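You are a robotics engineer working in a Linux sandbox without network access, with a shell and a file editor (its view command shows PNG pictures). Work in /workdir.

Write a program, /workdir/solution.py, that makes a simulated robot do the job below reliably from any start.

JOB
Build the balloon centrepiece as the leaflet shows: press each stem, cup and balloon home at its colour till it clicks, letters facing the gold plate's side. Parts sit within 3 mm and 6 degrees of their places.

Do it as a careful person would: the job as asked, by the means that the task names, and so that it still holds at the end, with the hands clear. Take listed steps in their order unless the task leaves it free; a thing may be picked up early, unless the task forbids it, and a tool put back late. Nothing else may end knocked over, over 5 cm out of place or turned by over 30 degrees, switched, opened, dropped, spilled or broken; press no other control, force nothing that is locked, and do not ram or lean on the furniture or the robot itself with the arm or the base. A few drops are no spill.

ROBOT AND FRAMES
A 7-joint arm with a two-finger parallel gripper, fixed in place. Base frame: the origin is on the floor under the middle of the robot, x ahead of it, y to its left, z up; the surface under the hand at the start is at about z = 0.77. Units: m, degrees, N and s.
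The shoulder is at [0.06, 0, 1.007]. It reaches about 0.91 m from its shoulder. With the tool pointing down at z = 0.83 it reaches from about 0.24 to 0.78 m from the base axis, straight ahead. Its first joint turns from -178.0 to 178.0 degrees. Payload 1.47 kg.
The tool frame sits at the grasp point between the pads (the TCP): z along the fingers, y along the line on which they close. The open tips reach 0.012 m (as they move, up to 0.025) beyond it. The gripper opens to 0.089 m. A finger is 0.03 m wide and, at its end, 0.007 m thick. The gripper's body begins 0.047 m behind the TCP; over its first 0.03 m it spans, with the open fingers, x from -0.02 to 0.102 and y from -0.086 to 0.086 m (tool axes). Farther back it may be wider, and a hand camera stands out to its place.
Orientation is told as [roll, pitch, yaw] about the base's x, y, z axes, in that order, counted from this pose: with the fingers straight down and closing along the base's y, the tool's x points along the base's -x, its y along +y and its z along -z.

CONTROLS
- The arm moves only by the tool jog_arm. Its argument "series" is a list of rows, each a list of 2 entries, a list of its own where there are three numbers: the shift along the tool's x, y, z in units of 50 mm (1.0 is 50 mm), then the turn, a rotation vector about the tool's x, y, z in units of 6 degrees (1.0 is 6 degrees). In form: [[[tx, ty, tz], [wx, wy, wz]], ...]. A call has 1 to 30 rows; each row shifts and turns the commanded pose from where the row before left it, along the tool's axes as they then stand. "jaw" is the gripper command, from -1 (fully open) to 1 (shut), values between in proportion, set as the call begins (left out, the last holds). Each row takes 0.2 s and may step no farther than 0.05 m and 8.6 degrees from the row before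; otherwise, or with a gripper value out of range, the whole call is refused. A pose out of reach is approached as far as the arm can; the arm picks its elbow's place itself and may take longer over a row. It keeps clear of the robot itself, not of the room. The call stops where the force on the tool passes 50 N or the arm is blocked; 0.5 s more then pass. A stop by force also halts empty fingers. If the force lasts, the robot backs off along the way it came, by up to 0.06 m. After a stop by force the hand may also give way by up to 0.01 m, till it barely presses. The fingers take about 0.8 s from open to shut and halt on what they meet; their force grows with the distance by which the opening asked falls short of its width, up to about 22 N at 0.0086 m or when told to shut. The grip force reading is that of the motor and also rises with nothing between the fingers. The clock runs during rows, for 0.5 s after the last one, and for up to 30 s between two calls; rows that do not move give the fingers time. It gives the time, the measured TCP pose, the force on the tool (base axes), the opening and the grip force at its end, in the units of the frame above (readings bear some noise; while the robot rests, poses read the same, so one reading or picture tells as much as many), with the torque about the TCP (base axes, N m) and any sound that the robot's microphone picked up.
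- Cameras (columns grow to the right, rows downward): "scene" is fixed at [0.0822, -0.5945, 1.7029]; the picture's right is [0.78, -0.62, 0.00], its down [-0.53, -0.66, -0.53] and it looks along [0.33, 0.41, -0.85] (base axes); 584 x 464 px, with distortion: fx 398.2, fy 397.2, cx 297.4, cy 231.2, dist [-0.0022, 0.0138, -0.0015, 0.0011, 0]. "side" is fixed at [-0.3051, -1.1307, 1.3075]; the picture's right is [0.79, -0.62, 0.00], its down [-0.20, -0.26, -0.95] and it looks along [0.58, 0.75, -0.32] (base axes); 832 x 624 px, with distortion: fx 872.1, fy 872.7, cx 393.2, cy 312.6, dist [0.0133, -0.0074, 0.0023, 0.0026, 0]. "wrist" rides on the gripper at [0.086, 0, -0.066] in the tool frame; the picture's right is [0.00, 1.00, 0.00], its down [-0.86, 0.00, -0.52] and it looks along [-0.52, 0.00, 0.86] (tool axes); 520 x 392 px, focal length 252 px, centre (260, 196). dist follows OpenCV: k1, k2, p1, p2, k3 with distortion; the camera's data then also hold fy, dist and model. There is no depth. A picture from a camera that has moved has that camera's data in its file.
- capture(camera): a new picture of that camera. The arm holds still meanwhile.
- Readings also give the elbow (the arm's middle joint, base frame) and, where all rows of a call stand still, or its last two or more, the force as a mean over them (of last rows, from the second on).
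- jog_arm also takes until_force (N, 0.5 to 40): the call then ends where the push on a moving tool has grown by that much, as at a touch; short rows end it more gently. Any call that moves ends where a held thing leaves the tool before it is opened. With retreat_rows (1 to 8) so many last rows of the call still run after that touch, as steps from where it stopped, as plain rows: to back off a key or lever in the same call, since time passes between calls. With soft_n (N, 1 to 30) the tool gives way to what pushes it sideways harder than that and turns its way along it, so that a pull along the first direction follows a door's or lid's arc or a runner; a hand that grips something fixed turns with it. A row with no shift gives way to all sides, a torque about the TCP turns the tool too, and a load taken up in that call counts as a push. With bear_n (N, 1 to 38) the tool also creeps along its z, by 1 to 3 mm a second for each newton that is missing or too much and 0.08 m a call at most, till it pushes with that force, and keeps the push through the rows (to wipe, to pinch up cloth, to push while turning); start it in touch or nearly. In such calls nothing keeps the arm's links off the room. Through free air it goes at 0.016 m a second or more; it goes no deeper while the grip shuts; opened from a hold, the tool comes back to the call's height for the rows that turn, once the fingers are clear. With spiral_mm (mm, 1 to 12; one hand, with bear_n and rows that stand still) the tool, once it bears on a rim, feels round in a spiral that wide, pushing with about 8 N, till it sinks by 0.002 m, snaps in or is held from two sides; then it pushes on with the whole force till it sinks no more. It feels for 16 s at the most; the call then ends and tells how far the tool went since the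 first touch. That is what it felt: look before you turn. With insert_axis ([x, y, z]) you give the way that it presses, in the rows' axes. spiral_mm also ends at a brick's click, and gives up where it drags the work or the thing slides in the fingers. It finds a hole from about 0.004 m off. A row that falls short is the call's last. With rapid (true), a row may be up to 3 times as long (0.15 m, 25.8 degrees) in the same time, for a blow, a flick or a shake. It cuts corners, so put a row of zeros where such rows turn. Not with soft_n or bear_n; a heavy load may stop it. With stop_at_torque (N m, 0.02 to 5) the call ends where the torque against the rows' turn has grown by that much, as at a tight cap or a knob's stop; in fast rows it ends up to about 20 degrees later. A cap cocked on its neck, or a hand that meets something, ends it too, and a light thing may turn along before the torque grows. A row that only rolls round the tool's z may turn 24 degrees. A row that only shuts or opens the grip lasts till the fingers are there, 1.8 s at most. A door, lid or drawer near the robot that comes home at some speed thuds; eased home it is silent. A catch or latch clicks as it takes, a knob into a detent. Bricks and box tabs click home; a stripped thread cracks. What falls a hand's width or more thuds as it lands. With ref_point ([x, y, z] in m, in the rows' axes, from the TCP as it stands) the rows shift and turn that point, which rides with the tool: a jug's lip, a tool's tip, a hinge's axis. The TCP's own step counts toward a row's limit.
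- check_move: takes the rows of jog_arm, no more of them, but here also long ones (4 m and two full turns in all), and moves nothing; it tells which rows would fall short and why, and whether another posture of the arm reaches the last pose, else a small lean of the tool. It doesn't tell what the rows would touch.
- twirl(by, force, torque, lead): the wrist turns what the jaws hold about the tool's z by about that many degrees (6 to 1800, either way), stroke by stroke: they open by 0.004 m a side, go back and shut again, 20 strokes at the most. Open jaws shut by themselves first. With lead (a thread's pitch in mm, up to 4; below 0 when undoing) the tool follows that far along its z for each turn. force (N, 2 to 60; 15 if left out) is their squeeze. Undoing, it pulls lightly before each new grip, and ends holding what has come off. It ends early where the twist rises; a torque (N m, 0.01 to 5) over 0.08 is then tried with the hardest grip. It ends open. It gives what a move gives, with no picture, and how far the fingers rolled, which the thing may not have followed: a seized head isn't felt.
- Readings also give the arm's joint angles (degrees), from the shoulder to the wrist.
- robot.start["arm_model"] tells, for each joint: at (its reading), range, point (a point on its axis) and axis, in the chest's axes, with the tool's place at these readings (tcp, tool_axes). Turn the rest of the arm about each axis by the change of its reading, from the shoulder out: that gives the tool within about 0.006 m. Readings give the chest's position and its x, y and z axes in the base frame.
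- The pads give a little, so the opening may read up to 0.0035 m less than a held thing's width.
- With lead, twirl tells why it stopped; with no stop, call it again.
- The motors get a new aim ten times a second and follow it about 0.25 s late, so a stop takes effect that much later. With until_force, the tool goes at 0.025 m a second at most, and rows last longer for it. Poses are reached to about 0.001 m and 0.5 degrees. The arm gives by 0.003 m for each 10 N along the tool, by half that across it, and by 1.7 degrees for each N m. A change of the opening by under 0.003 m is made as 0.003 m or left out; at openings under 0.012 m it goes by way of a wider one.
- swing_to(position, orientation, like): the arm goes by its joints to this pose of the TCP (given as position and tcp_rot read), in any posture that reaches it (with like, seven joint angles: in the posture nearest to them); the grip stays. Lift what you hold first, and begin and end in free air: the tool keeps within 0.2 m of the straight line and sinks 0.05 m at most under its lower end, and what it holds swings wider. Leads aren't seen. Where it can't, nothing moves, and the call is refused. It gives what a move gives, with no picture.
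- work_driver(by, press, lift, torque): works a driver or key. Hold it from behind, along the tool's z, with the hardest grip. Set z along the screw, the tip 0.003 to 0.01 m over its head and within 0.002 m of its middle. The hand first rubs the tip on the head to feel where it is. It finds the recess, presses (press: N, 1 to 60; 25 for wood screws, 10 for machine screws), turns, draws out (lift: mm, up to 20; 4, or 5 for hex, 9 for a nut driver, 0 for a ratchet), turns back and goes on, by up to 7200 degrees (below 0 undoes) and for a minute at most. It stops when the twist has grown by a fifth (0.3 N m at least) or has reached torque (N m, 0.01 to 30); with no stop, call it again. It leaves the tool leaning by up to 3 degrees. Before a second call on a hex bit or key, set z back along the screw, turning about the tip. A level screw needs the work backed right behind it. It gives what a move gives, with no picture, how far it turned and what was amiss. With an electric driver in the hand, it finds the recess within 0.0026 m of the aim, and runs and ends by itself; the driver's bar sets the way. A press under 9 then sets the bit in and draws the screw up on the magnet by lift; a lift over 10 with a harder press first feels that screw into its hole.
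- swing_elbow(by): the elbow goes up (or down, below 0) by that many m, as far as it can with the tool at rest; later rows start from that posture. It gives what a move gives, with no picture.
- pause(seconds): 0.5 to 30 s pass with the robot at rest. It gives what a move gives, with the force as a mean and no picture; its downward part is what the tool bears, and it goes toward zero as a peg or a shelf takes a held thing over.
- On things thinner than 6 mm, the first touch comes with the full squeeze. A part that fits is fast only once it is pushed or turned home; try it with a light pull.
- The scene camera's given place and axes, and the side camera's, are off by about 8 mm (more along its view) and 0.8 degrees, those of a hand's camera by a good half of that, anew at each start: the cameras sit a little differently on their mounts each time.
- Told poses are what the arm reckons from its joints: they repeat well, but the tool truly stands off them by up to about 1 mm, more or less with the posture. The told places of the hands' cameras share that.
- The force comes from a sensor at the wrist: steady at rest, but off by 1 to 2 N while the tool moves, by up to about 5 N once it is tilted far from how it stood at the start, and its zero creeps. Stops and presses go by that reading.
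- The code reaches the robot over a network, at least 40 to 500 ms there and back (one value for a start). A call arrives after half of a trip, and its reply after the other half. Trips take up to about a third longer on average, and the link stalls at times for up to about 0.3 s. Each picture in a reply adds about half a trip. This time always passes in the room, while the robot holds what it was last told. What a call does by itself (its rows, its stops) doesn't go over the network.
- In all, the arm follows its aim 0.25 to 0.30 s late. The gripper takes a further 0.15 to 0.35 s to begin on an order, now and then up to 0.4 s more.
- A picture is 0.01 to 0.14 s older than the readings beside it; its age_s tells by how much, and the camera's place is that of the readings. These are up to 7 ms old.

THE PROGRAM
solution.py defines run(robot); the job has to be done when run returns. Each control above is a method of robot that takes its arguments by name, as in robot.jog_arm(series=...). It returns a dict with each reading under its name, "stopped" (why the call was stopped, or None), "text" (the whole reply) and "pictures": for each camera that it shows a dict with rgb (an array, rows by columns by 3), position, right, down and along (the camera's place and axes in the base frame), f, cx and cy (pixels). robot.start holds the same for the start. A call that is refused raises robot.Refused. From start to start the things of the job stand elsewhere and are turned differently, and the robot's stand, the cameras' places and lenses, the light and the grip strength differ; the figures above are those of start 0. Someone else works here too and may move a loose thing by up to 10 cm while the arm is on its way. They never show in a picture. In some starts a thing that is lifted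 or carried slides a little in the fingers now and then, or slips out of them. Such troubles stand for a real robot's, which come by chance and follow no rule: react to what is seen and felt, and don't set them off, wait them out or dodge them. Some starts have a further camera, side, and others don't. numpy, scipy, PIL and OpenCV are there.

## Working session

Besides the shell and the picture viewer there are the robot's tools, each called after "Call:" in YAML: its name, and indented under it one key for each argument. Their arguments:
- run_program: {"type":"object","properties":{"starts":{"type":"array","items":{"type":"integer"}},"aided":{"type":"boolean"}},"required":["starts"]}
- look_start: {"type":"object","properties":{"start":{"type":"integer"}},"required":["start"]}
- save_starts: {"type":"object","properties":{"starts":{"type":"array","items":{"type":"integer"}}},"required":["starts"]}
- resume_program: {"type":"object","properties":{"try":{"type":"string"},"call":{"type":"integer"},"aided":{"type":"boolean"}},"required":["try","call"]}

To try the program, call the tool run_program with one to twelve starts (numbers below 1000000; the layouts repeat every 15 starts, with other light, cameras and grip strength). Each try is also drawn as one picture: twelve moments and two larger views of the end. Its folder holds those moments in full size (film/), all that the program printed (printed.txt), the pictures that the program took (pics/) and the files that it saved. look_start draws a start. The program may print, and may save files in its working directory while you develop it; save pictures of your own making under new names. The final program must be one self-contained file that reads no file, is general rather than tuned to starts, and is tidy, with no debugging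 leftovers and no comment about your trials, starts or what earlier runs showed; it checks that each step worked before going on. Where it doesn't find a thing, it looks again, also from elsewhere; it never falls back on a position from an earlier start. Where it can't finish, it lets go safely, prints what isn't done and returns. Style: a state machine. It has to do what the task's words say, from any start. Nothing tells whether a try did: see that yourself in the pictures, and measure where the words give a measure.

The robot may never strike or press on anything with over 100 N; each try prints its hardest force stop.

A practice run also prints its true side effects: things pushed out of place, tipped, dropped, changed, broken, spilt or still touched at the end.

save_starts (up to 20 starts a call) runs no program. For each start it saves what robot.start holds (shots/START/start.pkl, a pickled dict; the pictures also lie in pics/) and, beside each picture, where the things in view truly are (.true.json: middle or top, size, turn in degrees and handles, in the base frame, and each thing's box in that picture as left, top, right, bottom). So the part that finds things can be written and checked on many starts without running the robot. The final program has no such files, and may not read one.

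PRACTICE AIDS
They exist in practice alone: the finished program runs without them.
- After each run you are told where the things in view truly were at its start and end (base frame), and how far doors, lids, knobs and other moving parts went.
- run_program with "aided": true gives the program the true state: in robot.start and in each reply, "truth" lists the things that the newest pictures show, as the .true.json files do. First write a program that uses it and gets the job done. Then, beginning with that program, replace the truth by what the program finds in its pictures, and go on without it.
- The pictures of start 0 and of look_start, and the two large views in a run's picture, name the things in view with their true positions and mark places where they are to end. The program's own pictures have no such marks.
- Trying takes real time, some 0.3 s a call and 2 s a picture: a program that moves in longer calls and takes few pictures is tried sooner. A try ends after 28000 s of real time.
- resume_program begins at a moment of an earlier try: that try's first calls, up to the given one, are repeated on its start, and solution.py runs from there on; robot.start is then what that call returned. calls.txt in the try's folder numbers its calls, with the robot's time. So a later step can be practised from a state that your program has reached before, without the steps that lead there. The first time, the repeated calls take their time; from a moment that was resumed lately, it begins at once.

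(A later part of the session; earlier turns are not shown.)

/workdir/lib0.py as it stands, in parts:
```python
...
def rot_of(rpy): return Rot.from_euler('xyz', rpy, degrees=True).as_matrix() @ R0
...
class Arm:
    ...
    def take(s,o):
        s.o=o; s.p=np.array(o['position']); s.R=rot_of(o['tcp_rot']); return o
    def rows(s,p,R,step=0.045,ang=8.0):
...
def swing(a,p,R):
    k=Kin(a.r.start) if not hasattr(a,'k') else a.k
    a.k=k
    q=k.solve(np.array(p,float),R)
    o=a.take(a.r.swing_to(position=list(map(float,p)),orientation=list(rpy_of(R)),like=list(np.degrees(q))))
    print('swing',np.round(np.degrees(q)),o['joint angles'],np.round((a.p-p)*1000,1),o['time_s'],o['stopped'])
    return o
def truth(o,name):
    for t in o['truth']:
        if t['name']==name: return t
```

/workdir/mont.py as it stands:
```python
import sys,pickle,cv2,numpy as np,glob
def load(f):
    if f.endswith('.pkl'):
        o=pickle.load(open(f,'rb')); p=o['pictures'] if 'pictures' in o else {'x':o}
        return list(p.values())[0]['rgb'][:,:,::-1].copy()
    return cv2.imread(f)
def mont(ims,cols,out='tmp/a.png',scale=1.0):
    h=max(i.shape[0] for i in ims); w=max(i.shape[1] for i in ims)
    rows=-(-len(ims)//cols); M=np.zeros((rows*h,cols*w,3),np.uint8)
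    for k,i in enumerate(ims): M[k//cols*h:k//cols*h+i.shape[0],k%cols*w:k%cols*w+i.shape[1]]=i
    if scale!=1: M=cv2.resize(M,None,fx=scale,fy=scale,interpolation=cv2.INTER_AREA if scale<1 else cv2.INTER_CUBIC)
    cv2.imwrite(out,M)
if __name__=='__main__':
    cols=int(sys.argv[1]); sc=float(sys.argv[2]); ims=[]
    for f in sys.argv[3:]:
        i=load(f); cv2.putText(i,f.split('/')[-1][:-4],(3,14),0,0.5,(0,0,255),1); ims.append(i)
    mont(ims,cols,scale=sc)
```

View /workdir/tmp/b.png

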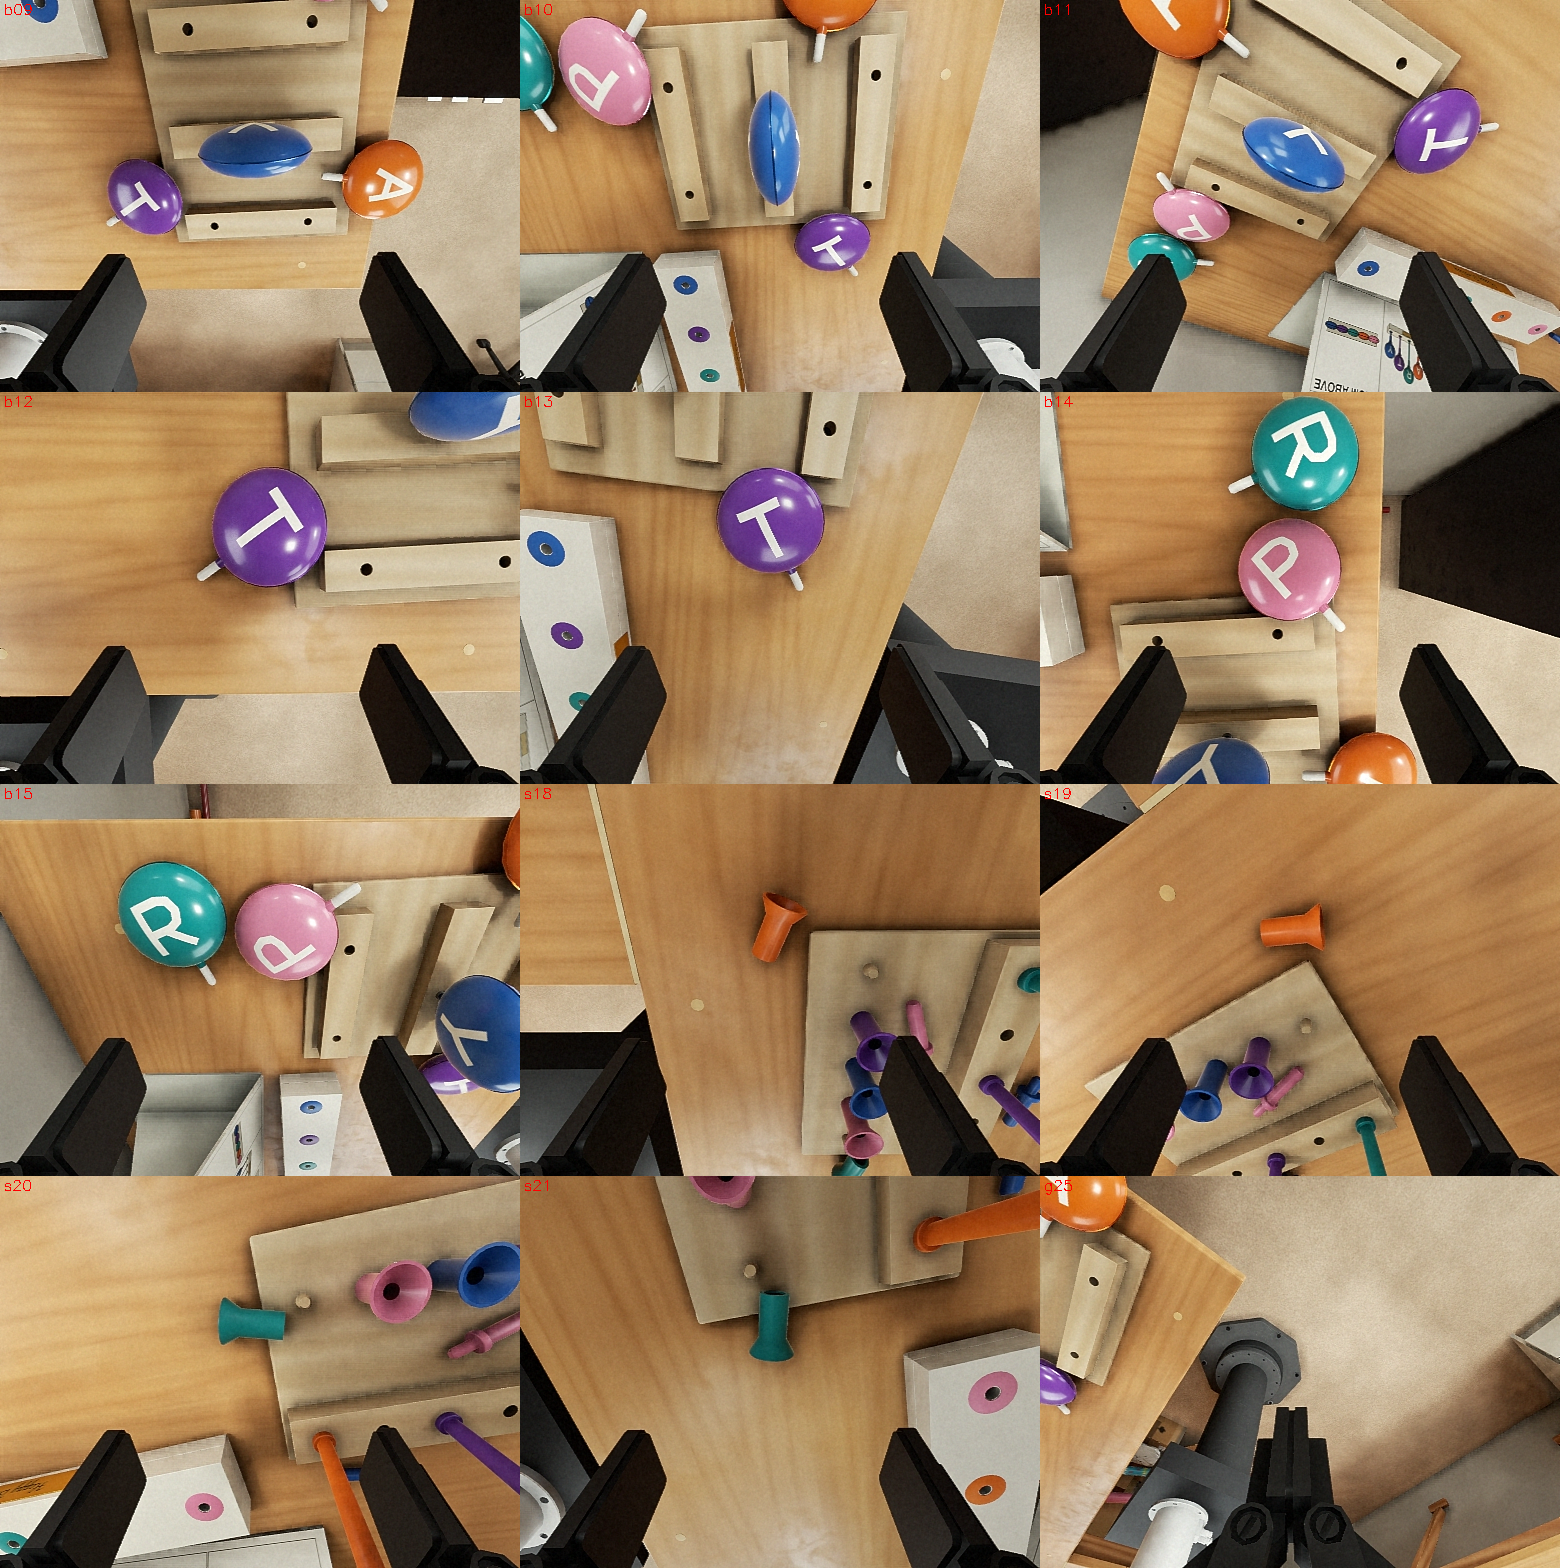

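View /workdir/tmp/a.png

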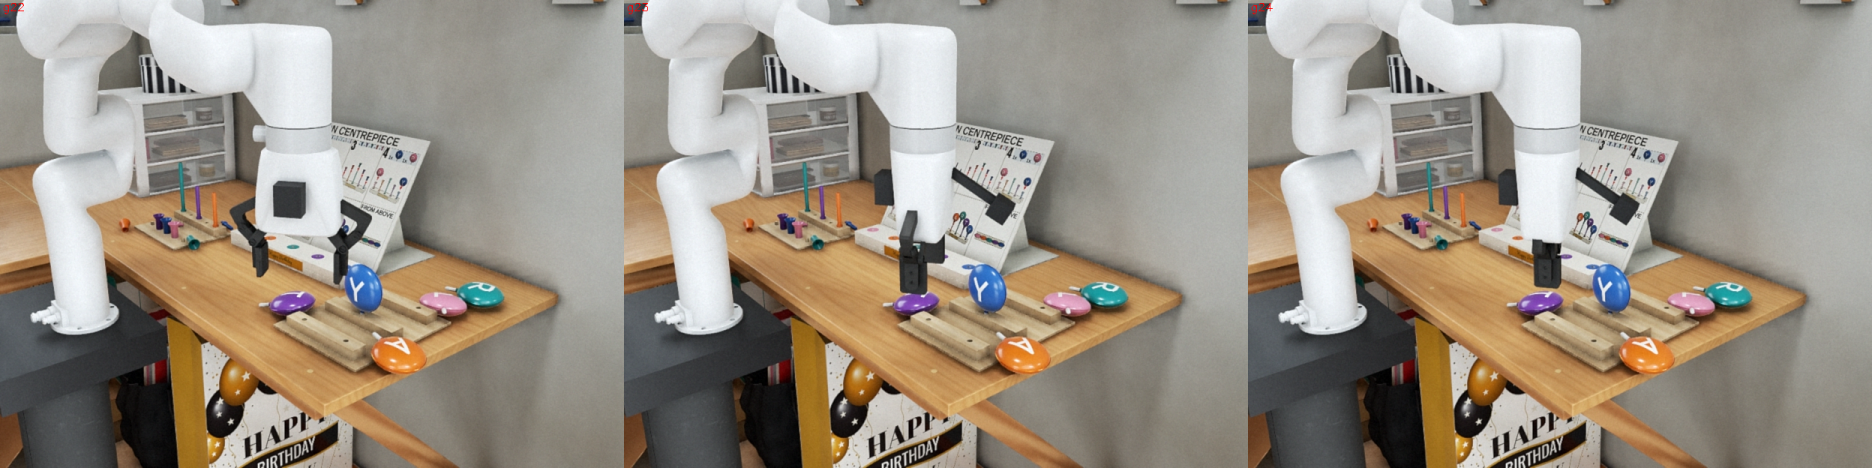

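```bash
cd /workdir; cat > cal0.py <<'EOF'
import pickle,glob,cv2,numpy as np
from lib0 import *
from scipy.optimize import least_squares
COL=['pink','orange','teal','purple','blue']
def masks(rgb):
    h=cv2.cvtColor(rgb.astype(np.float32)/255,cv2.COLOR_RGB2HSV); H,S,V=h[...,0],h[...,1],h[...,2]
    return dict(pink=(H>310)&(H<355)&(S>.2)&(V>.2),orange=(H>8)&(H<27)&(S>.6),teal=(H>160)&(H<195)&(S>.3),purple=(H>255)&(H<300)&(S>.3),blue=(H>200)&(H<235)&(S>.35))
def cam(pic,he):
    C=np.column_stack([pic['right'],pic['down'],pic['along']]); u,_,v=np.linalg.svd(C); C=u@v
    return pic['position']+C@he[:3], C@Rot.from_rotvec(he[3:6]).as_matrix()
def proj(pic,he,X):
    p,C=cam(pic,he); Y=(np.atleast_2d(X)-p)@C
    return Y[:,:2]/Y[:,2:]*pic['f']+[pic['cx'],pic['cy']]
def onplane(pic,he,uv,z):
    p,C=cam(pic,he); d=np.c_[(uv-[pic['cx'],pic['cy']])/pic['f'],np.ones(len(uv))]@C.T
    return p+d*((z-p[2])/d[:,2])[:,None]
if __name__=='__main__':
    obs=[]
    W=np.array([0.504,-0.076,0.804]); ex=np.array([np.cos(np.radians(-86)),np.sin(np.radians(-86)),0])
    for f in sorted(glob.glob('runs/004_start0/[wbs]*.pkl')):
        o=pickle.load(open(f,'rb')); pic=o['pictures']['wrist']; M=masks(pic['rgb'])
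        if f.endswith('w00.pkl'):
            p,R=o['pose'][:2]; print(R.T@(pic['position']-p), R.T@pic['along'],R.T@pic['right'],pic['f'])
        for k,c in enumerate(COL):
            uv=proj(pic,np.zeros(6),W+ex*(k-2)*0.076)[0]
            for cn in cv2.findContours(M[c].astype(np.uint8),cv2.RETR_EXTERNAL,cv2.CHAIN_APPROX_NONE)[0]:
                cn=cn[:,0].astype(float)
                if len(cn)<20 or np.linalg.norm(cn.mean(0)-uv)>14: continue
                X=onplane(pic,np.zeros(6),cn,0.804)[:,:2]
                A=np.c_[2*X,np.ones(len(X))]; s=np.linalg.lstsq(A,(X**2).sum(1),rcond=None)[0]
                r=np.linalg.norm(X-s[:2],axis=1)
                if r.std()<0.0008 and r.mean()>0.008: obs.append((pic,k,proj(pic,np.zeros(6),np.r_[s[:2],0.804])[0],r.mean(),f))
    print(len(obs),np.mean([o[3] for o in obs]))
    def res(x):
        e=np.array([np.cos(x[9]),np.sin(x[9]),0])
        return np.concatenate([proj(dict(pic,f=pic['f']*(1+x[11]*F)),x[:6],x[6:9]+e*(k-2)*x[10])[0]-uv for pic,k,uv,r,f in obs])
    for F in (1,0):
        s=least_squares(res,np.r_[np.zeros(6),W,np.radians(-86),0.076,0],x_scale='jac')
        x=s.x; print('he mm',x[:3]*1000,'deg',np.degrees(x[3:6]),x[6:9],np.degrees(x[9]),x[10:],'rms',s.fun.std())
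        print(np.sqrt(np.diag(np.linalg.pinv(s.jac.T@s.jac)))*s.fun.std()*1000)
    r=s.fun.reshape(-1,2)
    for f in sorted(set(o[4] for o in obs)):
        i=[k for k,o in enumerate(obs) if o[4]==f]; print(f[-7:],len(i),r[i].mean(0).round(2),r[i].std(0).round(2))
    np.save('he0.npy',x[:6])
EOF
python3 cal0.py
```

```text
[ 0.08593195 -0.00036682 -0.06686655] [-0.51264222  0.00639434  0.85861058] [ 8.50092438e-04  9.99975032e-01 -7.06694862e-03] 251.8
44 0.013232829481374064
he mm [ 4.01956078 -0.66968551 12.96360805] deg [-0.76359259 -0.00499597  0.46884024] [ 0.50439972 -0.07702182  0.80265828] -86.19103903067698 [ 0.07793518 -0.00028019] rms 0.1616813627239436
[0.13640513 0.13200974 0.24747536 0.40014441 0.44605694 0.24743388
 0.03024091 0.03312731 0.14912703 0.29260391 0.02380853 0.97980814]
he mm [ 4.00856852 -0.68434783 12.90793148] deg [-0.76566277 -0.00321754  0.46991071] [ 0.50440063 -0.07702295  0.80264893] -86.1927722022806 [0.07793274 0.        ] rms 0.1617543928826445
[0.13096513 0.12174432 0.1528731  0.37991631 0.43286277 0.23875842
 0.03008848 0.03290321 0.14555791 0.2729489  0.02224054 0.        ]
b10.pkl 3 [-0.05  0.19] [0.09 0.11]
b11.pkl 2 [ 0.04 -0.  ] [0.1  0.02]
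s16.pkl 1 [-0.26 -0.32] [0. 0.]
s17.pkl 1 [-0.48 -0.4 ] [0. 0.]
s20.pkl 1 [-0.18 -0.09] [0. 0.]
s21.pkl 2 [-0.02 -0.03] [0.12 0.22]
w00.pkl 4 [ 0.13 -0.03] [0.03 0.06]
w01.pkl 4 [-0.1   0.01] [0.05 0.11]
w02.pkl 4 [ 0.15 -0.02] [0.18 0.27]
w03.pkl 3 [0.12 0.07] [0.04 0.03]
w04.pkl 4 [0.04 0.02] [0.14 0.14]
w05.pkl 5 [ 0.05 -0.01] [0.06 0.09]
w06.pkl 4 [-0.09 -0.01] [0.13 0.12]
w07.pkl 2 [ 0.1  -0.01] [0.14 0.07]
w08.pkl 4 [-0.05  0.08] [0.08 0.14]
```

```bash
cd /workdir; cat >> lib0.py <<'EOF'
Z=np.array([0,0,1.0]); STILL=[[0,0,0],[0,0,0]]
def brief(o):
    extra={k:v for k,v in o.items() if k not in ('stopped','text','time_s','position','tcp_rot','force','moment','width','finger_force','joint angles','elbow',"joints allow a turn about the tool's z of",'chest position','chest axes','truth','pictures')}
    return f"t{o['time_s']} p{o['position']} r{o['tcp_rot']} F{o['force']} M{o['moment']} w{o['width']} g{o['finger_force']} {o['stopped']} {extra}"
def tr(o,name):
    t=truth(o,name); return None if t is None else (t['centre'],t['yaw'],t['tilt'])
def jaw(a,w):
    j=1 if w<=0 else float(np.clip(1-2*w/0.0889,-1,1))
    return a.take(a.r.jog_arm(series=[STILL],jaw=j))
def shift(a,d,n=1,**kw):
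    return a.take(a.r.jog_arm(series=[[list(a.R.T@np.array(d)/n/0.05),[0,0,0]]]*n,**kw))
def go(a,p,R=None,**kw):
    p=np.array(p,float); R=a.R if R is None else R
    o=a.take(a.r.jog_arm(series=a.rows(p,R,0.02,6)+[STILL]*2,**kw))
    return o
EOF
cat > solution.py <<'EOF'
import sys; sys.path.insert(0,'/workdir')
from lib0 import *
def run(robot):
    a=Arm(robot)
    n=[0]
    def shot(tag,cam='wrist'):
        o=robot.capture(camera=cam); o['pose']=(a.p,a.R,a.o['width'],a.o['joint angles'])
        pickle.dump(o,open(f'{tag}{n[0]:02d}.pkl','wb')); n[0]+=1; return o
    W=np.array([0.5044,-0.0770,0.8035]); ex=np.array([np.cos(np.radians(-86.19)),np.sin(np.radians(-86.19)),0])
    hole=lambda k: W+ex*(k-2)*0.078
    R=rot_of([0,0,0]); R=rot_of([0,0,30])
    swing(a,[0.457,0.25,1.0],R)
    jaw(a,0.03); go(a,[0.4572,0.2495,0.9],R); go(a,[0.4572,0.2495,0.86],R)
    print(brief(jaw(a,0))); o=shot('a'); print(tr(o,'purple balloon stem'))
    go(a,[0.4572,0.2495,0.95],R); print(brief(a.o)); 
    R=rot_of([0,0,30])
    go(a,hole(3)+Z*0.15,R); go(a,hole(3)+Z*0.084,R); o=shot('a'); print(brief(a.o),tr(o,'purple balloon stem'))
    for i in range(24):
        o=shift(a,-Z*0.001); print(brief(o)[:200],tr(o,'purple balloon stem'))
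        if o['force'][2]>30: break
    shot('a'); jaw(a,0.03); go(a,a.p+Z*0.1); o=shot('a'); print(tr(o,'purple balloon stem'))
    go(a,[0.367,0.29,1.0],rot_of([0,0,90])); R=a.R
    jaw(a,0.05); go(a,[0.3672,0.2895,0.85],R); go(a,[0.3672,0.2895,0.81],R)
    print(brief(jaw(a,0))); o=shot('a'); print(tr(o,'purple balloon cup'))
    go(a,a.p+Z*0.15); R=rot_of([0,0,30]); go(a,hole(3)+Z*0.16,R); o=shot('a'); print(brief(a.o),tr(o,'purple balloon cup'))
    go(a,hole(3)+Z*0.123,R); o=shot('a'); print(brief(a.o),tr(o,'purple balloon cup'))
    for i in range(24):
        o=shift(a,-Z*0.001); print(brief(o)[:200],tr(o,'purple balloon cup'))
        if o['force'][2]>30: break
    shot('a'); jaw(a,0.05); go(a,a.p+Z*0.1); o=shot('a'); print(tr(o,'purple balloon cup'))
EOF
```

```text
(no output)
```

Call:
run_program:
  starts: [0]
  aided: true

```text
start 0: the program crashed; ended at 0 s after 0 calls; force stops 0; side effects: none; picture: runs/005_start0/film.png
truly, at the start (base frame, m): balloon weight middle [0.504, -0.076, 0.787], turned -86.0 degrees; pink balloon stem middle [0.407, 0.281, 0.785], turned 34.0 degrees; orange balloon stem middle [0.457, 0.17, 0.831], turned -90.0 degrees; teal balloon stem middle [0.457, 0.33, 0.853], turned -90.0 degrees; purple balloon stem middle [0.457, 0.25, 0.831], turned -90.0 degrees; blue balloon stem middle [0.513, 0.21, 0.777], turned 161.0 degrees; pink balloon cup middle [0.367, 0.21, 0.796], turned -90.0 degrees; orange balloon cup middle [0.305, 0.357, 0.78], turned 154.0 degrees; teal balloon cup middle [0.374, 0.139, 0.786], turned -104.0 degrees; purple balloon cup middle [0.367, 0.29, 0.796], turned -90.0 degrees; blue balloon cup middle [0.367, 0.25, 0.796], turned -90.0 degrees; pink foil balloon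 middle [0.548, -0.457, 0.793], turned 130.0 degrees; orange foil balloon middle [0.366, -0.512, 0.79], turned -8.0 degrees; teal foil balloon middle [0.641, -0.453, 0.788], turned 23.0 degrees; purple foil balloon middle [0.341, -0.267, 0.788], turned -147.0 degrees; blue foil balloon middle [0.41, -0.394, 0.832], turned -87.0 degrees
truly, at the end (base frame, m): balloon weight middle [0.504, -0.076, 0.787], turned -86.0 degrees; pink balloon stem middle [0.407, 0.281, 0.785], turned 34.0 degrees; orange balloon stem middle [0.457, 0.17, 0.831], turned -90.0 degrees; teal balloon stem middle [0.457, 0.33, 0.853], turned -90.0 degrees; purple balloon stem middle [0.457, 0.25, 0.831], turned -90.0 degrees; blue balloon stem middle [0.513, 0.21, 0.777], turned 161.0 degrees; pink balloon cup middle [0.367, 0.21, 0.796], turned -90.0 degrees; orange balloon cup middle [0.305, 0.357, 0.78], turned 154.0 degrees; teal balloon cup middle [0.374, 0.139, 0.786], turned -104.0 degrees; purple balloon cup middle [0.367, 0.29, 0.796], turned -90.0 degrees; blue balloon cup middle [0.367, 0.25, 0.796], turned -90.0 degrees; pink foil balloon middle [0.548, -0.457, 0.793], turned 130.0 degrees; orange foil balloon middle [0.366, -0.512, 0.79], turned -8.0 degrees; teal foil balloon middle [0.641, -0.453, 0.788], turned 23.0 degrees; purple foil balloon middle [0.341, -0.267, 0.788], turned -147.0 degrees; blue foil balloon middle [0.41, -0.394, 0.832], turned -87.0 degrees
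AttributeError: 'NoneType' object has no attribute 'degrees'

The above exception was the direct cause of the following exception:

Traceback (most recent call last):
  File "solution.py", line 12, in run
    swing(a,[0.457,0.25,1.0],R)
    ~~~~~^^^^^^^^^^^^^^^^^^^^^^
  File "/workdir/lib0.py", line 82, in swing
    o=a.take(a.r.swing_to(position=list(map(float,p)),orientation=list(rpy_of(R)),like=list(np.degrees(q))))
                                                                                            ~~~~~~~~~~^^^
TypeError: loop of ufunc does not support argument 0 of type NoneType which has no callable degrees method
```

```bash
cd /workdir; sed -i 's/rot_of(\[0,0,30\])/rot_of([0,0,-70])/g; s/rot_of(\[0,0,90\])/rot_of([0,0,-90])/' solution.py
```

```text
(no output)
```

Call:
run_program:
  starts: [0]
  aided: true

```text
start 0: the program ran to its end; ended at 107 s after 77 calls; force stops 0; side effects: none; picture: runs/006_start0/film.png
truly, at the start (base frame, m): balloon weight middle [0.504, -0.076, 0.787], turned -86.0 degrees; pink balloon stem middle [0.407, 0.281, 0.785], turned 34.0 degrees; orange balloon stem middle [0.457, 0.17, 0.831], turned -90.0 degrees; teal balloon stem middle [0.457, 0.33, 0.853], turned -90.0 degrees; purple balloon stem middle [0.457, 0.25, 0.831], turned -90.0 degrees; blue balloon stem middle [0.513, 0.21, 0.777], turned 161.0 degrees; pink balloon cup middle [0.367, 0.21, 0.796], turned -90.0 degrees; orange balloon cup middle [0.305, 0.357, 0.78], turned 154.0 degrees; teal balloon cup middle [0.374, 0.139, 0.786], turned -104.0 degrees; purple balloon cup middle [0.367, 0.29, 0.796], turned -90.0 degrees; blue balloon cup middle [0.367, 0.25, 0.796], turned -90.0 degrees; pink foil balloon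 middle [0.548, -0.457, 0.793], turned 130.0 degrees; orange foil balloon middle [0.366, -0.512, 0.79], turned -8.0 degrees; teal foil balloon middle [0.641, -0.453, 0.788], turned 23.0 degrees; purple foil balloon middle [0.341, -0.267, 0.788], turned -147.0 degrees; blue foil balloon middle [0.41, -0.394, 0.832], turned -87.0 degrees
truly, at the end (base frame, m): balloon weight middle [0.504, -0.076, 0.787], turned -86.0 degrees; pink balloon stem middle [0.405, 0.281, 0.785], turned 34.0 degrees; orange balloon stem middle [0.457, 0.17, 0.831], turned -90.0 degrees; teal balloon stem middle [0.457, 0.33, 0.853], turned -90.0 degrees; purple balloon stem middle [0.51, -0.154, 0.84], turned -90.0 degrees; blue balloon stem middle [0.513, 0.21, 0.777], turned 161.0 degrees; pink balloon cup middle [0.367, 0.21, 0.796], turned -90.0 degrees; orange balloon cup middle [0.305, 0.357, 0.78], turned 154.0 degrees; teal balloon cup middle [0.374, 0.139, 0.786], turned -104.0 degrees; purple balloon cup middle [0.51, -0.154, 0.898], turned -69.0 degrees; blue balloon cup middle [0.367, 0.25, 0.796], turned -90.0 degrees; pink foil balloon middle [0.548, -0.457, 0.793], turned 130.0 degrees; orange foil balloon middle [0.366, -0.512, 0.79], turned -8.0 degrees; teal foil balloon middle [0.641, -0.453, 0.788], turned 23.0 degrees; purple foil balloon middle [0.341, -0.267, 0.788], turned -147.0 degrees; blue foil balloon middle [0.41, -0.394, 0.832], turned -87.0 degrees
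9.7] F[-0.1, -0.1, 0.0] M[0.02, -0.01, -0.01] w0.0284 g21.9 None {} ([0.509, -0.154, 0.906], -70.0, 0)
t86.0 p[0.5095, -0.1552, 0.9175] r[0.0, -0.1, -69.7] F[0.0, -0.3, 0.0] M[0.04, 0.0, 0.0] w0.0284 g21.5 None {} ([0.509, -0.154, 0.905], -70.0, 0)
t87.1 p[0.5095, -0.1549, 0.9164] r[0.0, -0.1, -69.7] F[0.1, 0.0, 0.0] M[0.01, 0.01, -0.01] w0.0284 g21.9 None {} ([0.509, -0.154, 0.904], -70.0, 0)
t88.1 p[0.5095, -0.1551, 0.9155] r[0.0, -0.1, -69.7] F[-0.2, -0.1, -0.1] M[0.02, -0.02, -0.01] w0.0284 g22.2 None {} ([0.509, -0.154, 0.903], -70.0, 0)
t89.1 p[0.5093, -0.1551, 0.9145] r[0.0, -0.1, -69.7] F[0.0, 0.0, -0.2] M[-0.01, 0.01, -0.01] w0.0284 g22.0 None {} ([0.509, -0.154, 0.902], -70.0, 0)
t90.2 p[0.5095, -0.155, 0.9136] r[0.0, -0.1, -69.7] F[0.1, 0.2, 0.0] M[-0.02, 0.02, -0.01] w0.0284 g21.8 None {} ([0.509, -0.154, 0.9], -70.0, 0)
t91.2 p[0.5095, -0.1549, 0.9122] r[0.0, -0.1, -69.7] F[0.2, 0.1, -0.1] M[0.0, 0.04, 0.0] w0.0284 g22.1 None {} ([0.509, -0.154, 0.899], -70.0, 0)
t92.3 p[0.5093, -0.1552, 0.9115] r[0.0, -0.1, -69.7] F[0.1, -0.1, 0.0] M[0.02, 0.02, -0.01] w0.0284 g22.3 None {} ([0.509, -0.154, 0.898], -70.0, 0)
t93.3 p[0.5095, -0.1551, 0.9108] r[0.1, -0.1, -69.7] F[0.1, 0.1, 0.5] M[0.01, -0.01, -0.01] w0.0284 g22.6 None {} ([0.509, -0.154, 0.898], -70.0, 0)
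t94.3 p[0.5098, -0.1552, 0.9107] r[0.1, -0.1, -69.7] F[0.0, 0.1, 2.2] M[0.02, 0.02, -0.01] w0.0284 g22.3 None {} ([0.51, -0.154, 0.898], -70.0, 0)
t95.4 p[0.51, -0.1552, 0.9106] r[0.1, -0.1, -69.7] F[-0.1, 0.3, 4.1] M[-0.01, 0.03, -0.01] w0.0284 g21.9 None {} ([0.51, -0.154, 0.898], -70.0, 0)
t96.4 p[0.51, -0.155, 0.9106] r[0.2, -0.2, -69.8] F[0.0, 0.0, 5.6] M[0.0, 0.07, -0.01] w0.0284 g21.8 None {} ([0.51, -0.154, 0.898], -70.0, 0)
t97.4 p[0.5108, -0.1552, 0.9103] r[0.2, -0.1, -69.7] F[-0.7, 0.0, 7.1] M[0.04, 0.07, 0.0] w0.0284 g21.9 None {} ([0.511, -0.155, 0.898], -70.0, 0)
t98.4 p[0.5109, -0.1553, 0.9103] r[0.2, -0.2, -69.8] F[-0.7, 0.0, 7.2] M[0.03, 0.05, 0.0] w0.0284 g21.8 None {} ([0.511, -0.155, 0.898], -70.0, 0)
t99.5 p[0.5113, -0.1552, 0.9102] r[0.2, -0.2, -69.8] F[-0.8, -0.1, 8.6] M[0.01, 0.08, 0.0] w0.0284 g21.4 None {} ([0.511, -0.155, 0.897], -70.0, 0)
t100.5 p[0.5108, -0.1554, 0.9102] r[0.3, -0.3, -69.8] F[-0.5, 0.1, 10.1] M[0.01, 0.04, 0.0] w0.0284 g22.0 None {} ([0.511, -0.155, 0.897], -70.0, 0)
t101.7 p[0.512, -0.1557, 0.9101] r[0.4, -0.3, -69.8] F[-0.4, 0.0, 11.4] M[0.01, 0.1, -0.01] w0.0284 g21.8 None {} ([0.512, -0.155, 0.897], -70.0, 0)
([0.51, -0.154, 0.898], -69.0, 0)
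```

```bash
cd /workdir; d=$(ls -d runs/* | tail -1); sed -E 's/ r\[[^]]*\]//; s/None \{\}//' $d/printed.txt | cut -c1-220
```

```text
swing [ 32.  -1.  -0. 113.  -0.  68. -78.] [32.5, -1.2, -0.4, 112.8, 0.0, 68.5, -77.9] [ 0.1 -0.7 -0.1] 2.2 None
t9.4 p[0.457, 0.2502, 0.8598] F[0.1, -0.1, 0.0] M[0.01, 0.02, 0.0] w0.0099 g21.9 None {'mean force': [0.03, -0.11, 0.02]}
([0.457, 0.25, 0.831], -90.0, 0)
t12.2 p[0.4572, 0.2498, 0.9505] F[0.1, 0.0, -0.1] M[0.0, 0.01, -0.01] w0.0099 g22.8 None {'mean force': [0.06, -0.1, 0.05]}
t19.7 p[0.5094, -0.1547, 0.8879] F[0.1, -0.2, 0.1] M[0.04, 0.01, 0.0] w0.0099 g21.6 None {'mean force': [0.06, -0.32, -0.21]} ([0.509, -0.155, 0.859], -90.0, 0)
t21.1 p[0.5092, -0.1545, 0.8867] F[-0.1, -0.1, -0.1] M[0.01, -0.01, 0.0] w0.0099 g21.6  ([0.509, -0.155, 0.858], -90.0, 0)
t22.2 p[0.5091, -0.1545, 0.8859] F[0.1, -0.2, 0.0] M[0.03, 0.0, 0.01] w0.0099 g21.5  ([0.509, -0.155, 0.857], -90.0, 0)
t23.2 p[0.509, -0.1546, 0.8847] F[0.0, -0.2, -0.1] M[0.03, 0.0, 0.0] w0.0099 g21.7  ([0.509, -0.155, 0.856], -90.0, 0)
t24.2 p[0.509, -0.1545, 0.8837] F[0.0, 0.0, -0.2] M[-0.01, 0.0, 0.0] w0.0099 g22.1  ([0.509, -0.155, 0.855], -90.0, 0)
t25.2 p[0.5093, -0.1547, 0.8826] F[0.1, -0.2, 0.1] M[0.03, 0.01, 0.0] w0.0099 g21.8  ([0.509, -0.155, 0.854], -90.0, 0)
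t26.3 p[0.509, -0.1545, 0.8816] F[0.0, 0.0, 0.1] M[-0.01, 0.0, 0.0] w0.0099 g22.0  ([0.509, -0.155, 0.853], -90.0, 0)
t27.3 p[0.5092, -0.1543, 0.8807] F[0.0, 0.4, 0.5] M[0.06, -0.04, 0.01] w0.0099 g22.3  ([0.509, -0.155, 0.852], -90.0, 0)
t28.3 p[0.5089, -0.1543, 0.8797] F[0.1, 0.2, 0.3] M[0.05, 0.01, 0.0] w0.0099 g21.7  ([0.509, -0.155, 0.851], -90.0, 0)
t29.4 p[0.509, -0.1542, 0.8785] F[0.2, -0.1, 0.2] M[0.02, 0.02, 0.0] w0.0099 g22.0  ([0.509, -0.155, 0.85], -90.0, 0)
t30.5 p[0.5089, -0.1542, 0.8778] F[0.1, -0.1, 0.2] M[0.01, 0.01, 0.0] w0.0099 g21.6  ([0.509, -0.155, 0.849], -90.0, 0)
t31.7 p[0.509, -0.1543, 0.8766] F[0.2, -0.1, 0.2] M[0.02, 0.03, 0.0] w0.0099 g21.5  ([0.509, -0.155, 0.848], -90.0, 0)
t32.7 p[0.5088, -0.1541, 0.8757] F[0.1, -0.1, 0.0] M[0.01, 0.01, 0.0] w0.0099 g21.2  ([0.509, -0.155, 0.847], -90.0, 0)
t33.8 p[0.5086, -0.1542, 0.8757] F[0.0, 0.1, 0.0] M[0.01, 0.01, 0.0] w0.0099 g22.2  ([0.509, -0.155, 0.847], -90.0, 0)
t34.9 p[0.5089, -0.1541, 0.8745] F[0.0, -0.1, 0.0] M[0.01, 0.0, 0.0] w0.0099 g22.2  ([0.509, -0.155, 0.846], -90.0, 0)
t35.9 p[0.509, -0.1542, 0.873] F[0.0, 0.0, 0.1] M[0.02, 0.0, 0.0] w0.0099 g21.9  ([0.509, -0.155, 0.845], -90.0, 0)
t36.9 p[0.5091, -0.1543, 0.872] F[0.0, -0.2, -0.1] M[0.04, 0.01, 0.0] w0.0099 g21.6  ([0.509, -0.155, 0.843], -90.0, 0)
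t38.1 p[0.5089, -0.1543, 0.8709] F[0.5, 0.5, -0.2] M[0.12, 0.01, 0.0] w0.0099 g21.4  ([0.509, -0.155, 0.842], -90.0, 0)
t39.1 p[0.5089, -0.1541, 0.8702] F[0.4, 0.3, -0.1] M[0.05, -0.02, 0.0] w0.0099 g22.2  ([0.509, -0.154, 0.841], -90.0, 0)
t40.2 p[0.5089, -0.1541, 0.8691] F[0.4, 0.1, 0.1] M[0.05, -0.01, 0.0] w0.0099 g21.6  ([0.509, -0.154, 0.84], -90.0, 0)
t41.2 p[0.509, -0.1541, 0.869] F[-0.1, 0.3, 2.3] M[0.02, 0.01, 0.0] w0.0099 g22.0  ([0.509, -0.154, 0.84], -90.0, 0)
t42.3 p[0.5091, -0.1541, 0.869] F[-0.7, 0.5, 4.5] M[0.04, 0.07, 0.0] w0.0099 g22.2  ([0.509, -0.154, 0.84], -90.0, 0)
t43.4 p[0.5094, -0.1542, 0.8689] F[-1.4, 0.8, 6.4] M[0.05, 0.12, 0.0] w0.0099 g21.9  ([0.51, -0.154, 0.84], -90.0, 0)
t44.4 p[0.5096, -0.1542, 0.869] F[-2.1, 1.0, 8.2] M[0.06, 0.18, 0.0] w0.0099 g22.0  ([0.51, -0.154, 0.84], -90.0, 0)
t45.5 p[0.5099, -0.1542, 0.869] F[-3.1, 1.3, 10.3] M[0.08, 0.21, 0.0] w0.0099 g21.8  ([0.51, -0.154, 0.84], -90.0, 0)
([0.51, -0.154, 0.84], -90.0, 0)
t64.7 p[0.3673, 0.2895, 0.8089] F[0.1, -0.2, 0.1] M[0.03, 0.02, -0.01] w0.0284 g21.6 None {'mean force': [-0.21, -0.28, 0.97]}
([0.367, 0.29, 0.796], -90.0, 0)
t74.0 p[0.5112, -0.1545, 0.9646] F[0.0, -0.1, 0.0] M[0.02, 0.01, -0.01] w0.0284 g22.0 None {'mean force': [0.04, -0.27, -0.09]} ([0.511, -0.154, 0.952], -70.0, 0)
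t76.2 p[0.5098, -0.1552, 0.9268] F[0.1, -0.1, -0.1] M[0.01, 0.01, -0.01] w0.0284 g21.9 None {'mean force': [0.27, -0.16, -0.34]} ([0.509, -0.154, 0.914], -70.0, 0)
t77.8 p[0.5096, -0.1553, 0.9258] F[0.0, 0.1, 0.1] M[-0.01, 0.01, -0.01] w0.0284 g22.1  ([0.509, -0.154, 0.913], -70.0, 0)
t78.8 p[0.5097, -0.1551, 0.9251] F[0.0, 0.0, 0.0] M[0.0, 0.0, -0.01] w0.0284 g21.6  ([0.509, -0.154, 0.912], -70.0, 0)
t79.9 p[0.5097, -0.1549, 0.9239] F[0.1, 0.0, 0.1] M[0.0, 0.01, 0.0] w0.0284 g21.9  ([0.509, -0.154, 0.911], -70.0, 0)
t80.9 p[0.5098, -0.1551, 0.9227] F[0.0, -0.1, 0.0] M[0.01, 0.0, 0.0] w0.0284 g22.1  ([0.509, -0.154, 0.91], -70.0, 0)
t81.9 p[0.5097, -0.1551, 0.9218] F[0.2, -0.1, 0.2] M[0.01, 0.02, -0.01] w0.0284 g21.2  ([0.509, -0.154, 0.909], -70.0, 0)
t83.0 p[0.5097, -0.1552, 0.9206] F[0.0, -0.1, 0.1] M[0.01, -0.01, -0.01] w0.0284 g22.4  ([0.509, -0.154, 0.908], -70.0, 0)
t84.0 p[0.5096, -0.155, 0.9197] F[0.1, -0.1, 0.1] M[0.01, 0.03, -0.01] w0.0284 g22.3  ([0.509, -0.154, 0.907], -70.0, 0)
t85.0 p[0.5096, -0.1549, 0.9187] F[-0.1, -0.1, 0.0] M[0.02, -0.01, -0.01] w0.0284 g21.9  ([0.509, -0.154, 0.906], -70.0, 0)
t86.0 p[0.5095, -0.1552, 0.9175] F[0.0, -0.3, 0.0] M[0.04, 0.0, 0.0] w0.0284 g21.5  ([0.509, -0.154, 0.905], -70.0, 0)
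t87.1 p[0.5095, -0.1549, 0.9164] F[0.1, 0.0, 0.0] M[0.01, 0.01, -0.01] w0.0284 g21.9  ([0.509, -0.154, 0.904], -70.0, 0)
t88.1 p[0.5095, -0.1551, 0.9155] F[-0.2, -0.1, -0.1] M[0.02, -0.02, -0.01] w0.0284 g22.2  ([0.509, -0.154, 0.903], -70.0, 0)
t89.1 p[0.5093, -0.1551, 0.9145] F[0.0, 0.0, -0.2] M[-0.01, 0.01, -0.01] w0.0284 g22.0  ([0.509, -0.154, 0.902], -70.0, 0)
t90.2 p[0.5095, -0.155, 0.9136] F[0.1, 0.2, 0.0] M[-0.02, 0.02, -0.01] w0.0284 g21.8  ([0.509, -0.154, 0.9], -70.0, 0)
t91.2 p[0.5095, -0.1549, 0.9122] F[0.2, 0.1, -0.1] M[0.0, 0.04, 0.0] w0.0284 g22.1  ([0.509, -0.154, 0.899], -70.0, 0)
t92.3 p[0.5093, -0.1552, 0.9115] F[0.1, -0.1, 0.0] M[0.02, 0.02, -0.01] w0.0284 g22.3  ([0.509, -0.154, 0.898], -70.0, 0)
t93.3 p[0.5095, -0.1551, 0.9108] F[0.1, 0.1, 0.5] M[0.01, -0.01, -0.01] w0.0284 g22.6  ([0.509, -0.154, 0.898], -70.0, 0)
t94.3 p[0.5098, -0.1552, 0.9107] F[0.0, 0.1, 2.2] M[0.02, 0.02, -0.01] w0.0284 g22.3  ([0.51, -0.154, 0.898], -70.0, 0)
t95.4 p[0.51, -0.1552, 0.9106] F[-0.1, 0.3, 4.1] M[-0.01, 0.03, -0.01] w0.0284 g21.9  ([0.51, -0.154, 0.898], -70.0, 0)
t96.4 p[0.51, -0.155, 0.9106] F[0.0, 0.0, 5.6] M[0.0, 0.07, -0.01] w0.0284 g21.8  ([0.51, -0.154, 0.898], -70.0, 0)
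t97.4 p[0.5108, -0.1552, 0.9103] F[-0.7, 0.0, 7.1] M[0.04, 0.07, 0.0] w0.0284 g21.9  ([0.511, -0.155, 0.898], -70.0, 0)
t98.4 p[0.5109, -0.1553, 0.9103] F[-0.7, 0.0, 7.2] M[0.03, 0.05, 0.0] w0.0284 g21.8  ([0.511, -0.155, 0.898], -70.0, 0)
t99.5 p[0.5113, -0.1552, 0.9102] F[-0.8, -0.1, 8.6] M[0.01, 0.08, 0.0] w0.0284 g21.4  ([0.511, -0.155, 0.897], -70.0, 0)
t100.5 p[0.5108, -0.1554, 0.9102] F[-0.5, 0.1, 10.1] M[0.01, 0.04, 0.0] w0.0284 g22.0  ([0.511, -0.155, 0.897], -70.0, 0)
t101.7 p[0.512, -0.1557, 0.9101] F[-0.4, 0.0, 11.4] M[0.01, 0.1, -0.01] w0.0284 g21.8  ([0.512, -0.155, 0.897], -70.0, 0)
([0.51, -0.154, 0.898], -69.0, 0)
```

```bash
cd /workdir; grep -n -E " 4[5-6]\.[0-9] s" runs/006_start0/calls.txt; cat > solution.py <<'EOF'
import sys; sys.path.insert(0,'/workdir')
from lib0 import *
def b(o,name): 
    extra={k:v for k,v in o.items() if k not in ('stopped','text','time_s','position','tcp_rot','force','moment','width','finger_force','joint angles','elbow',"joints allow a turn about the tool's z of",'chest position','chest axes','truth','pictures','mean force')}
    print(o['position'],o['force'],o['width'],o['stopped'] or '',extra or '',tr(o,name))
def run(robot):
    a=Arm(robot); print(robot.start.keys())
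    W=np.array([0.5044,-0.0770,0.8035]); ex=np.array([np.cos(np.radians(-86.19)),np.sin(np.radians(-86.19)),0])
    hole=lambda k: W+ex*(k-2)*0.078
    N='purple balloon stem'
    for i in range(12):
        o=shift(a,-Z*0.001); b(o,N)
        if o['force'][2]>30: break
    print(o['text'])
    for i in range(8):
        o=shift(a,Z*0.003); b(o,N)
        if o['force'][2]<-6: break
EOF
```

```text
34:34 45.5 s jog_arm
35:35 45.8 s capture
```

Call:
resume_program:
  try: "006_start0"
  call: 35
  aided: true

```text
start 0: the program ran to its end; ended at 65 s after 18 calls; force stops 0; side effects: balloon stem purple is still touched; picture: runs/007_start0/film.png
truly, at the start (base frame, m): balloon weight middle [0.504, -0.076, 0.787], turned -86.0 degrees; pink balloon stem middle [0.407, 0.281, 0.785], turned 34.0 degrees; orange balloon stem middle [0.457, 0.17, 0.831], turned -90.0 degrees; teal balloon stem middle [0.457, 0.33, 0.853], turned -90.0 degrees; purple balloon stem middle [0.457, 0.25, 0.831], turned -90.0 degrees; blue balloon stem middle [0.513, 0.21, 0.777], turned 161.0 degrees; pink balloon cup middle [0.367, 0.21, 0.796], turned -90.0 degrees; orange balloon cup middle [0.305, 0.357, 0.78], turned 154.0 degrees; teal balloon cup middle [0.374, 0.139, 0.786], turned -104.0 degrees; purple balloon cup middle [0.367, 0.29, 0.796], turned -90.0 degrees; blue balloon cup middle [0.367, 0.25, 0.796], turned -90.0 degrees; pink foil balloon middle [0.548, -0.457, 0.793], turned 130.0 degrees; orange foil balloon middle [0.366, -0.512, 0.79], turned -8.0 degrees; teal foil balloon middle [0.641, -0.453, 0.788], turned 23.0 degrees; purple foil balloon middle [0.341, -0.267, 0.788], turned -147.0 degrees; blue foil balloon middle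 [0.41, -0.394, 0.832], turned -87.0 degrees
truly, at the end (base frame, m): balloon weight middle [0.504, -0.076, 0.789], turned -86.0 degrees; pink balloon stem middle [0.407, 0.281, 0.785], turned 34.0 degrees; orange balloon stem middle [0.457, 0.17, 0.831], turned -90.0 degrees; teal balloon stem middle [0.457, 0.33, 0.853], turned -90.0 degrees; purple balloon stem middle [0.509, -0.153, 0.843], turned -88.0 degrees; blue balloon stem middle [0.513, 0.21, 0.777], turned 161.0 degrees; pink balloon cup middle [0.367, 0.21, 0.796], turned -90.0 degrees; orange balloon cup middle [0.305, 0.357, 0.78], turned 154.0 degrees; teal balloon cup middle [0.374, 0.139, 0.786], turned -104.0 degrees; purple balloon cup middle [0.367, 0.29, 0.796], turned -90.0 degrees; blue balloon cup middle [0.367, 0.25, 0.796], turned -90.0 degrees; pink foil balloon middle [0.548, -0.457, 0.793], turned 130.0 degrees; orange foil balloon middle [0.366, -0.512, 0.79], turned -8.0 degrees; teal foil balloon middle [0.641, -0.453, 0.788], turned 23.0 degrees; purple foil balloon middle [0.341, -0.267, 0.788], turned -147.0 degrees; blue foil balloon middle [0.41, -0.394, 0.832], turned -87.0 degrees
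dict_keys(['stopped', 'text', 'time_s', 'position', 'tcp_rot', 'force', 'moment', 'width', 'finger_force', 'joint angles', 'elbow', 'chest position', 'chest axes', 'taken', 'truth', 'pictures', 'arm_model'])
[0.51, -0.1543, 0.8688] [-3.2, 2.4, 11.9] 0.0099   ([0.51, -0.155, 0.84], -90.0, 0)
[0.51, -0.1542, 0.8688] [-3.5, 1.2, 13.6] 0.0099   ([0.51, -0.155, 0.84], -90.0, 0)
[0.5094, -0.1541, 0.8679] [-3.1, 2.5, 14.1] 0.0099  {'heard': 'snap'} ([0.51, -0.154, 0.839], -90.0, 1)
[0.5095, -0.1541, 0.8678] [-6.0, 2.3, 16.3] 0.0099   ([0.51, -0.154, 0.839], -90.0, 1)
[0.5095, -0.1541, 0.8678] [-6.1, 3.5, 18.2] 0.0099   ([0.51, -0.154, 0.839], -90.0, 1)
[0.5097, -0.1541, 0.8678] [-7.9, 2.9, 20.0] 0.0099   ([0.51, -0.154, 0.839], -90.0, 1)
[0.5097, -0.1542, 0.8677] [-8.0, 4.2, 22.0] 0.0099   ([0.51, -0.154, 0.839], -90.0, 1)
[0.5101, -0.1543, 0.8673] [-9.6, 3.4, 23.2] 0.0099   ([0.51, -0.155, 0.839], -90.0, 1)
[0.51, -0.1543, 0.8672] [-8.7, 2.8, 23.4] 0.0099   ([0.51, -0.154, 0.839], -90.0, 1)
[0.51, -0.155, 0.8636] [-7.1, 1.8, 19.1] 0.0097   ([0.51, -0.154, 0.839], -89.0, 1)
[0.51, -0.155, 0.8635] [-7.8, 2.3, 21.2] 0.0097   ([0.51, -0.154, 0.839], -89.0, 1)
[0.5101, -0.155, 0.8635] [-8.7, 2.6, 23.2] 0.0097   ([0.51, -0.154, 0.839], -89.0, 1)
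time_s: 58.7
position: [0.5101, -0.155, 0.8635]
tcp_rot: [0.1, 0.0, -70.3]
force: [-8.7, 2.6, 23.2]
moment: [0.07, 0.33, -0.01]
width: 0.0097
finger_force: 21.7
joint angles: [4.7, 9.9, -24.3, 124.2, 5.6, 46.9, -132.8]
elbow: [0.159, -0.0141, 1.2872]
joints allow a turn about the tool's z of: [340.0, -40.0]
chest position: [-0.0005, 0.0003, 1.0068]
chest axes: [[1.0, 0.0, 0.0006], [0.0, 1.0, -0.0002], [-0.0006, 0.0002, 1.0]]
[0.51, -0.155, 0.8635] [-6.3, 1.9, 17.3] 0.0097   ([0.51, -0.154, 0.839], -89.0, 1)
[0.5099, -0.155, 0.8634] [-3.7, 0.9, 11.4] 0.0097   ([0.51, -0.154, 0.839], -88.0, 1)
[0.5098, -0.1549, 0.8634] [-0.9, 0.0, 5.5] 0.0097   ([0.51, -0.154, 0.839], -88.0, 0)
[0.5096, -0.1548, 0.8634] [2.1, -1.2, -0.1] 0.0097   ([0.509, -0.154, 0.839], -88.0, 0)
[0.5077, -0.1548, 0.8635] [0.7, -2.2, -4.9] 0.0097   ([0.507, -0.154, 0.839], -88.0, 0)
[0.5091, -0.1539, 0.8671] [0.2, -0.3, -8.1] 0.0097   ([0.509, -0.153, 0.843], -88.0, 1)
```

```bash
cd /workdir; python3 mont.py 4 0.9 runs/006_start0/a0[0-7].pkl
```

```text
(no output)
```

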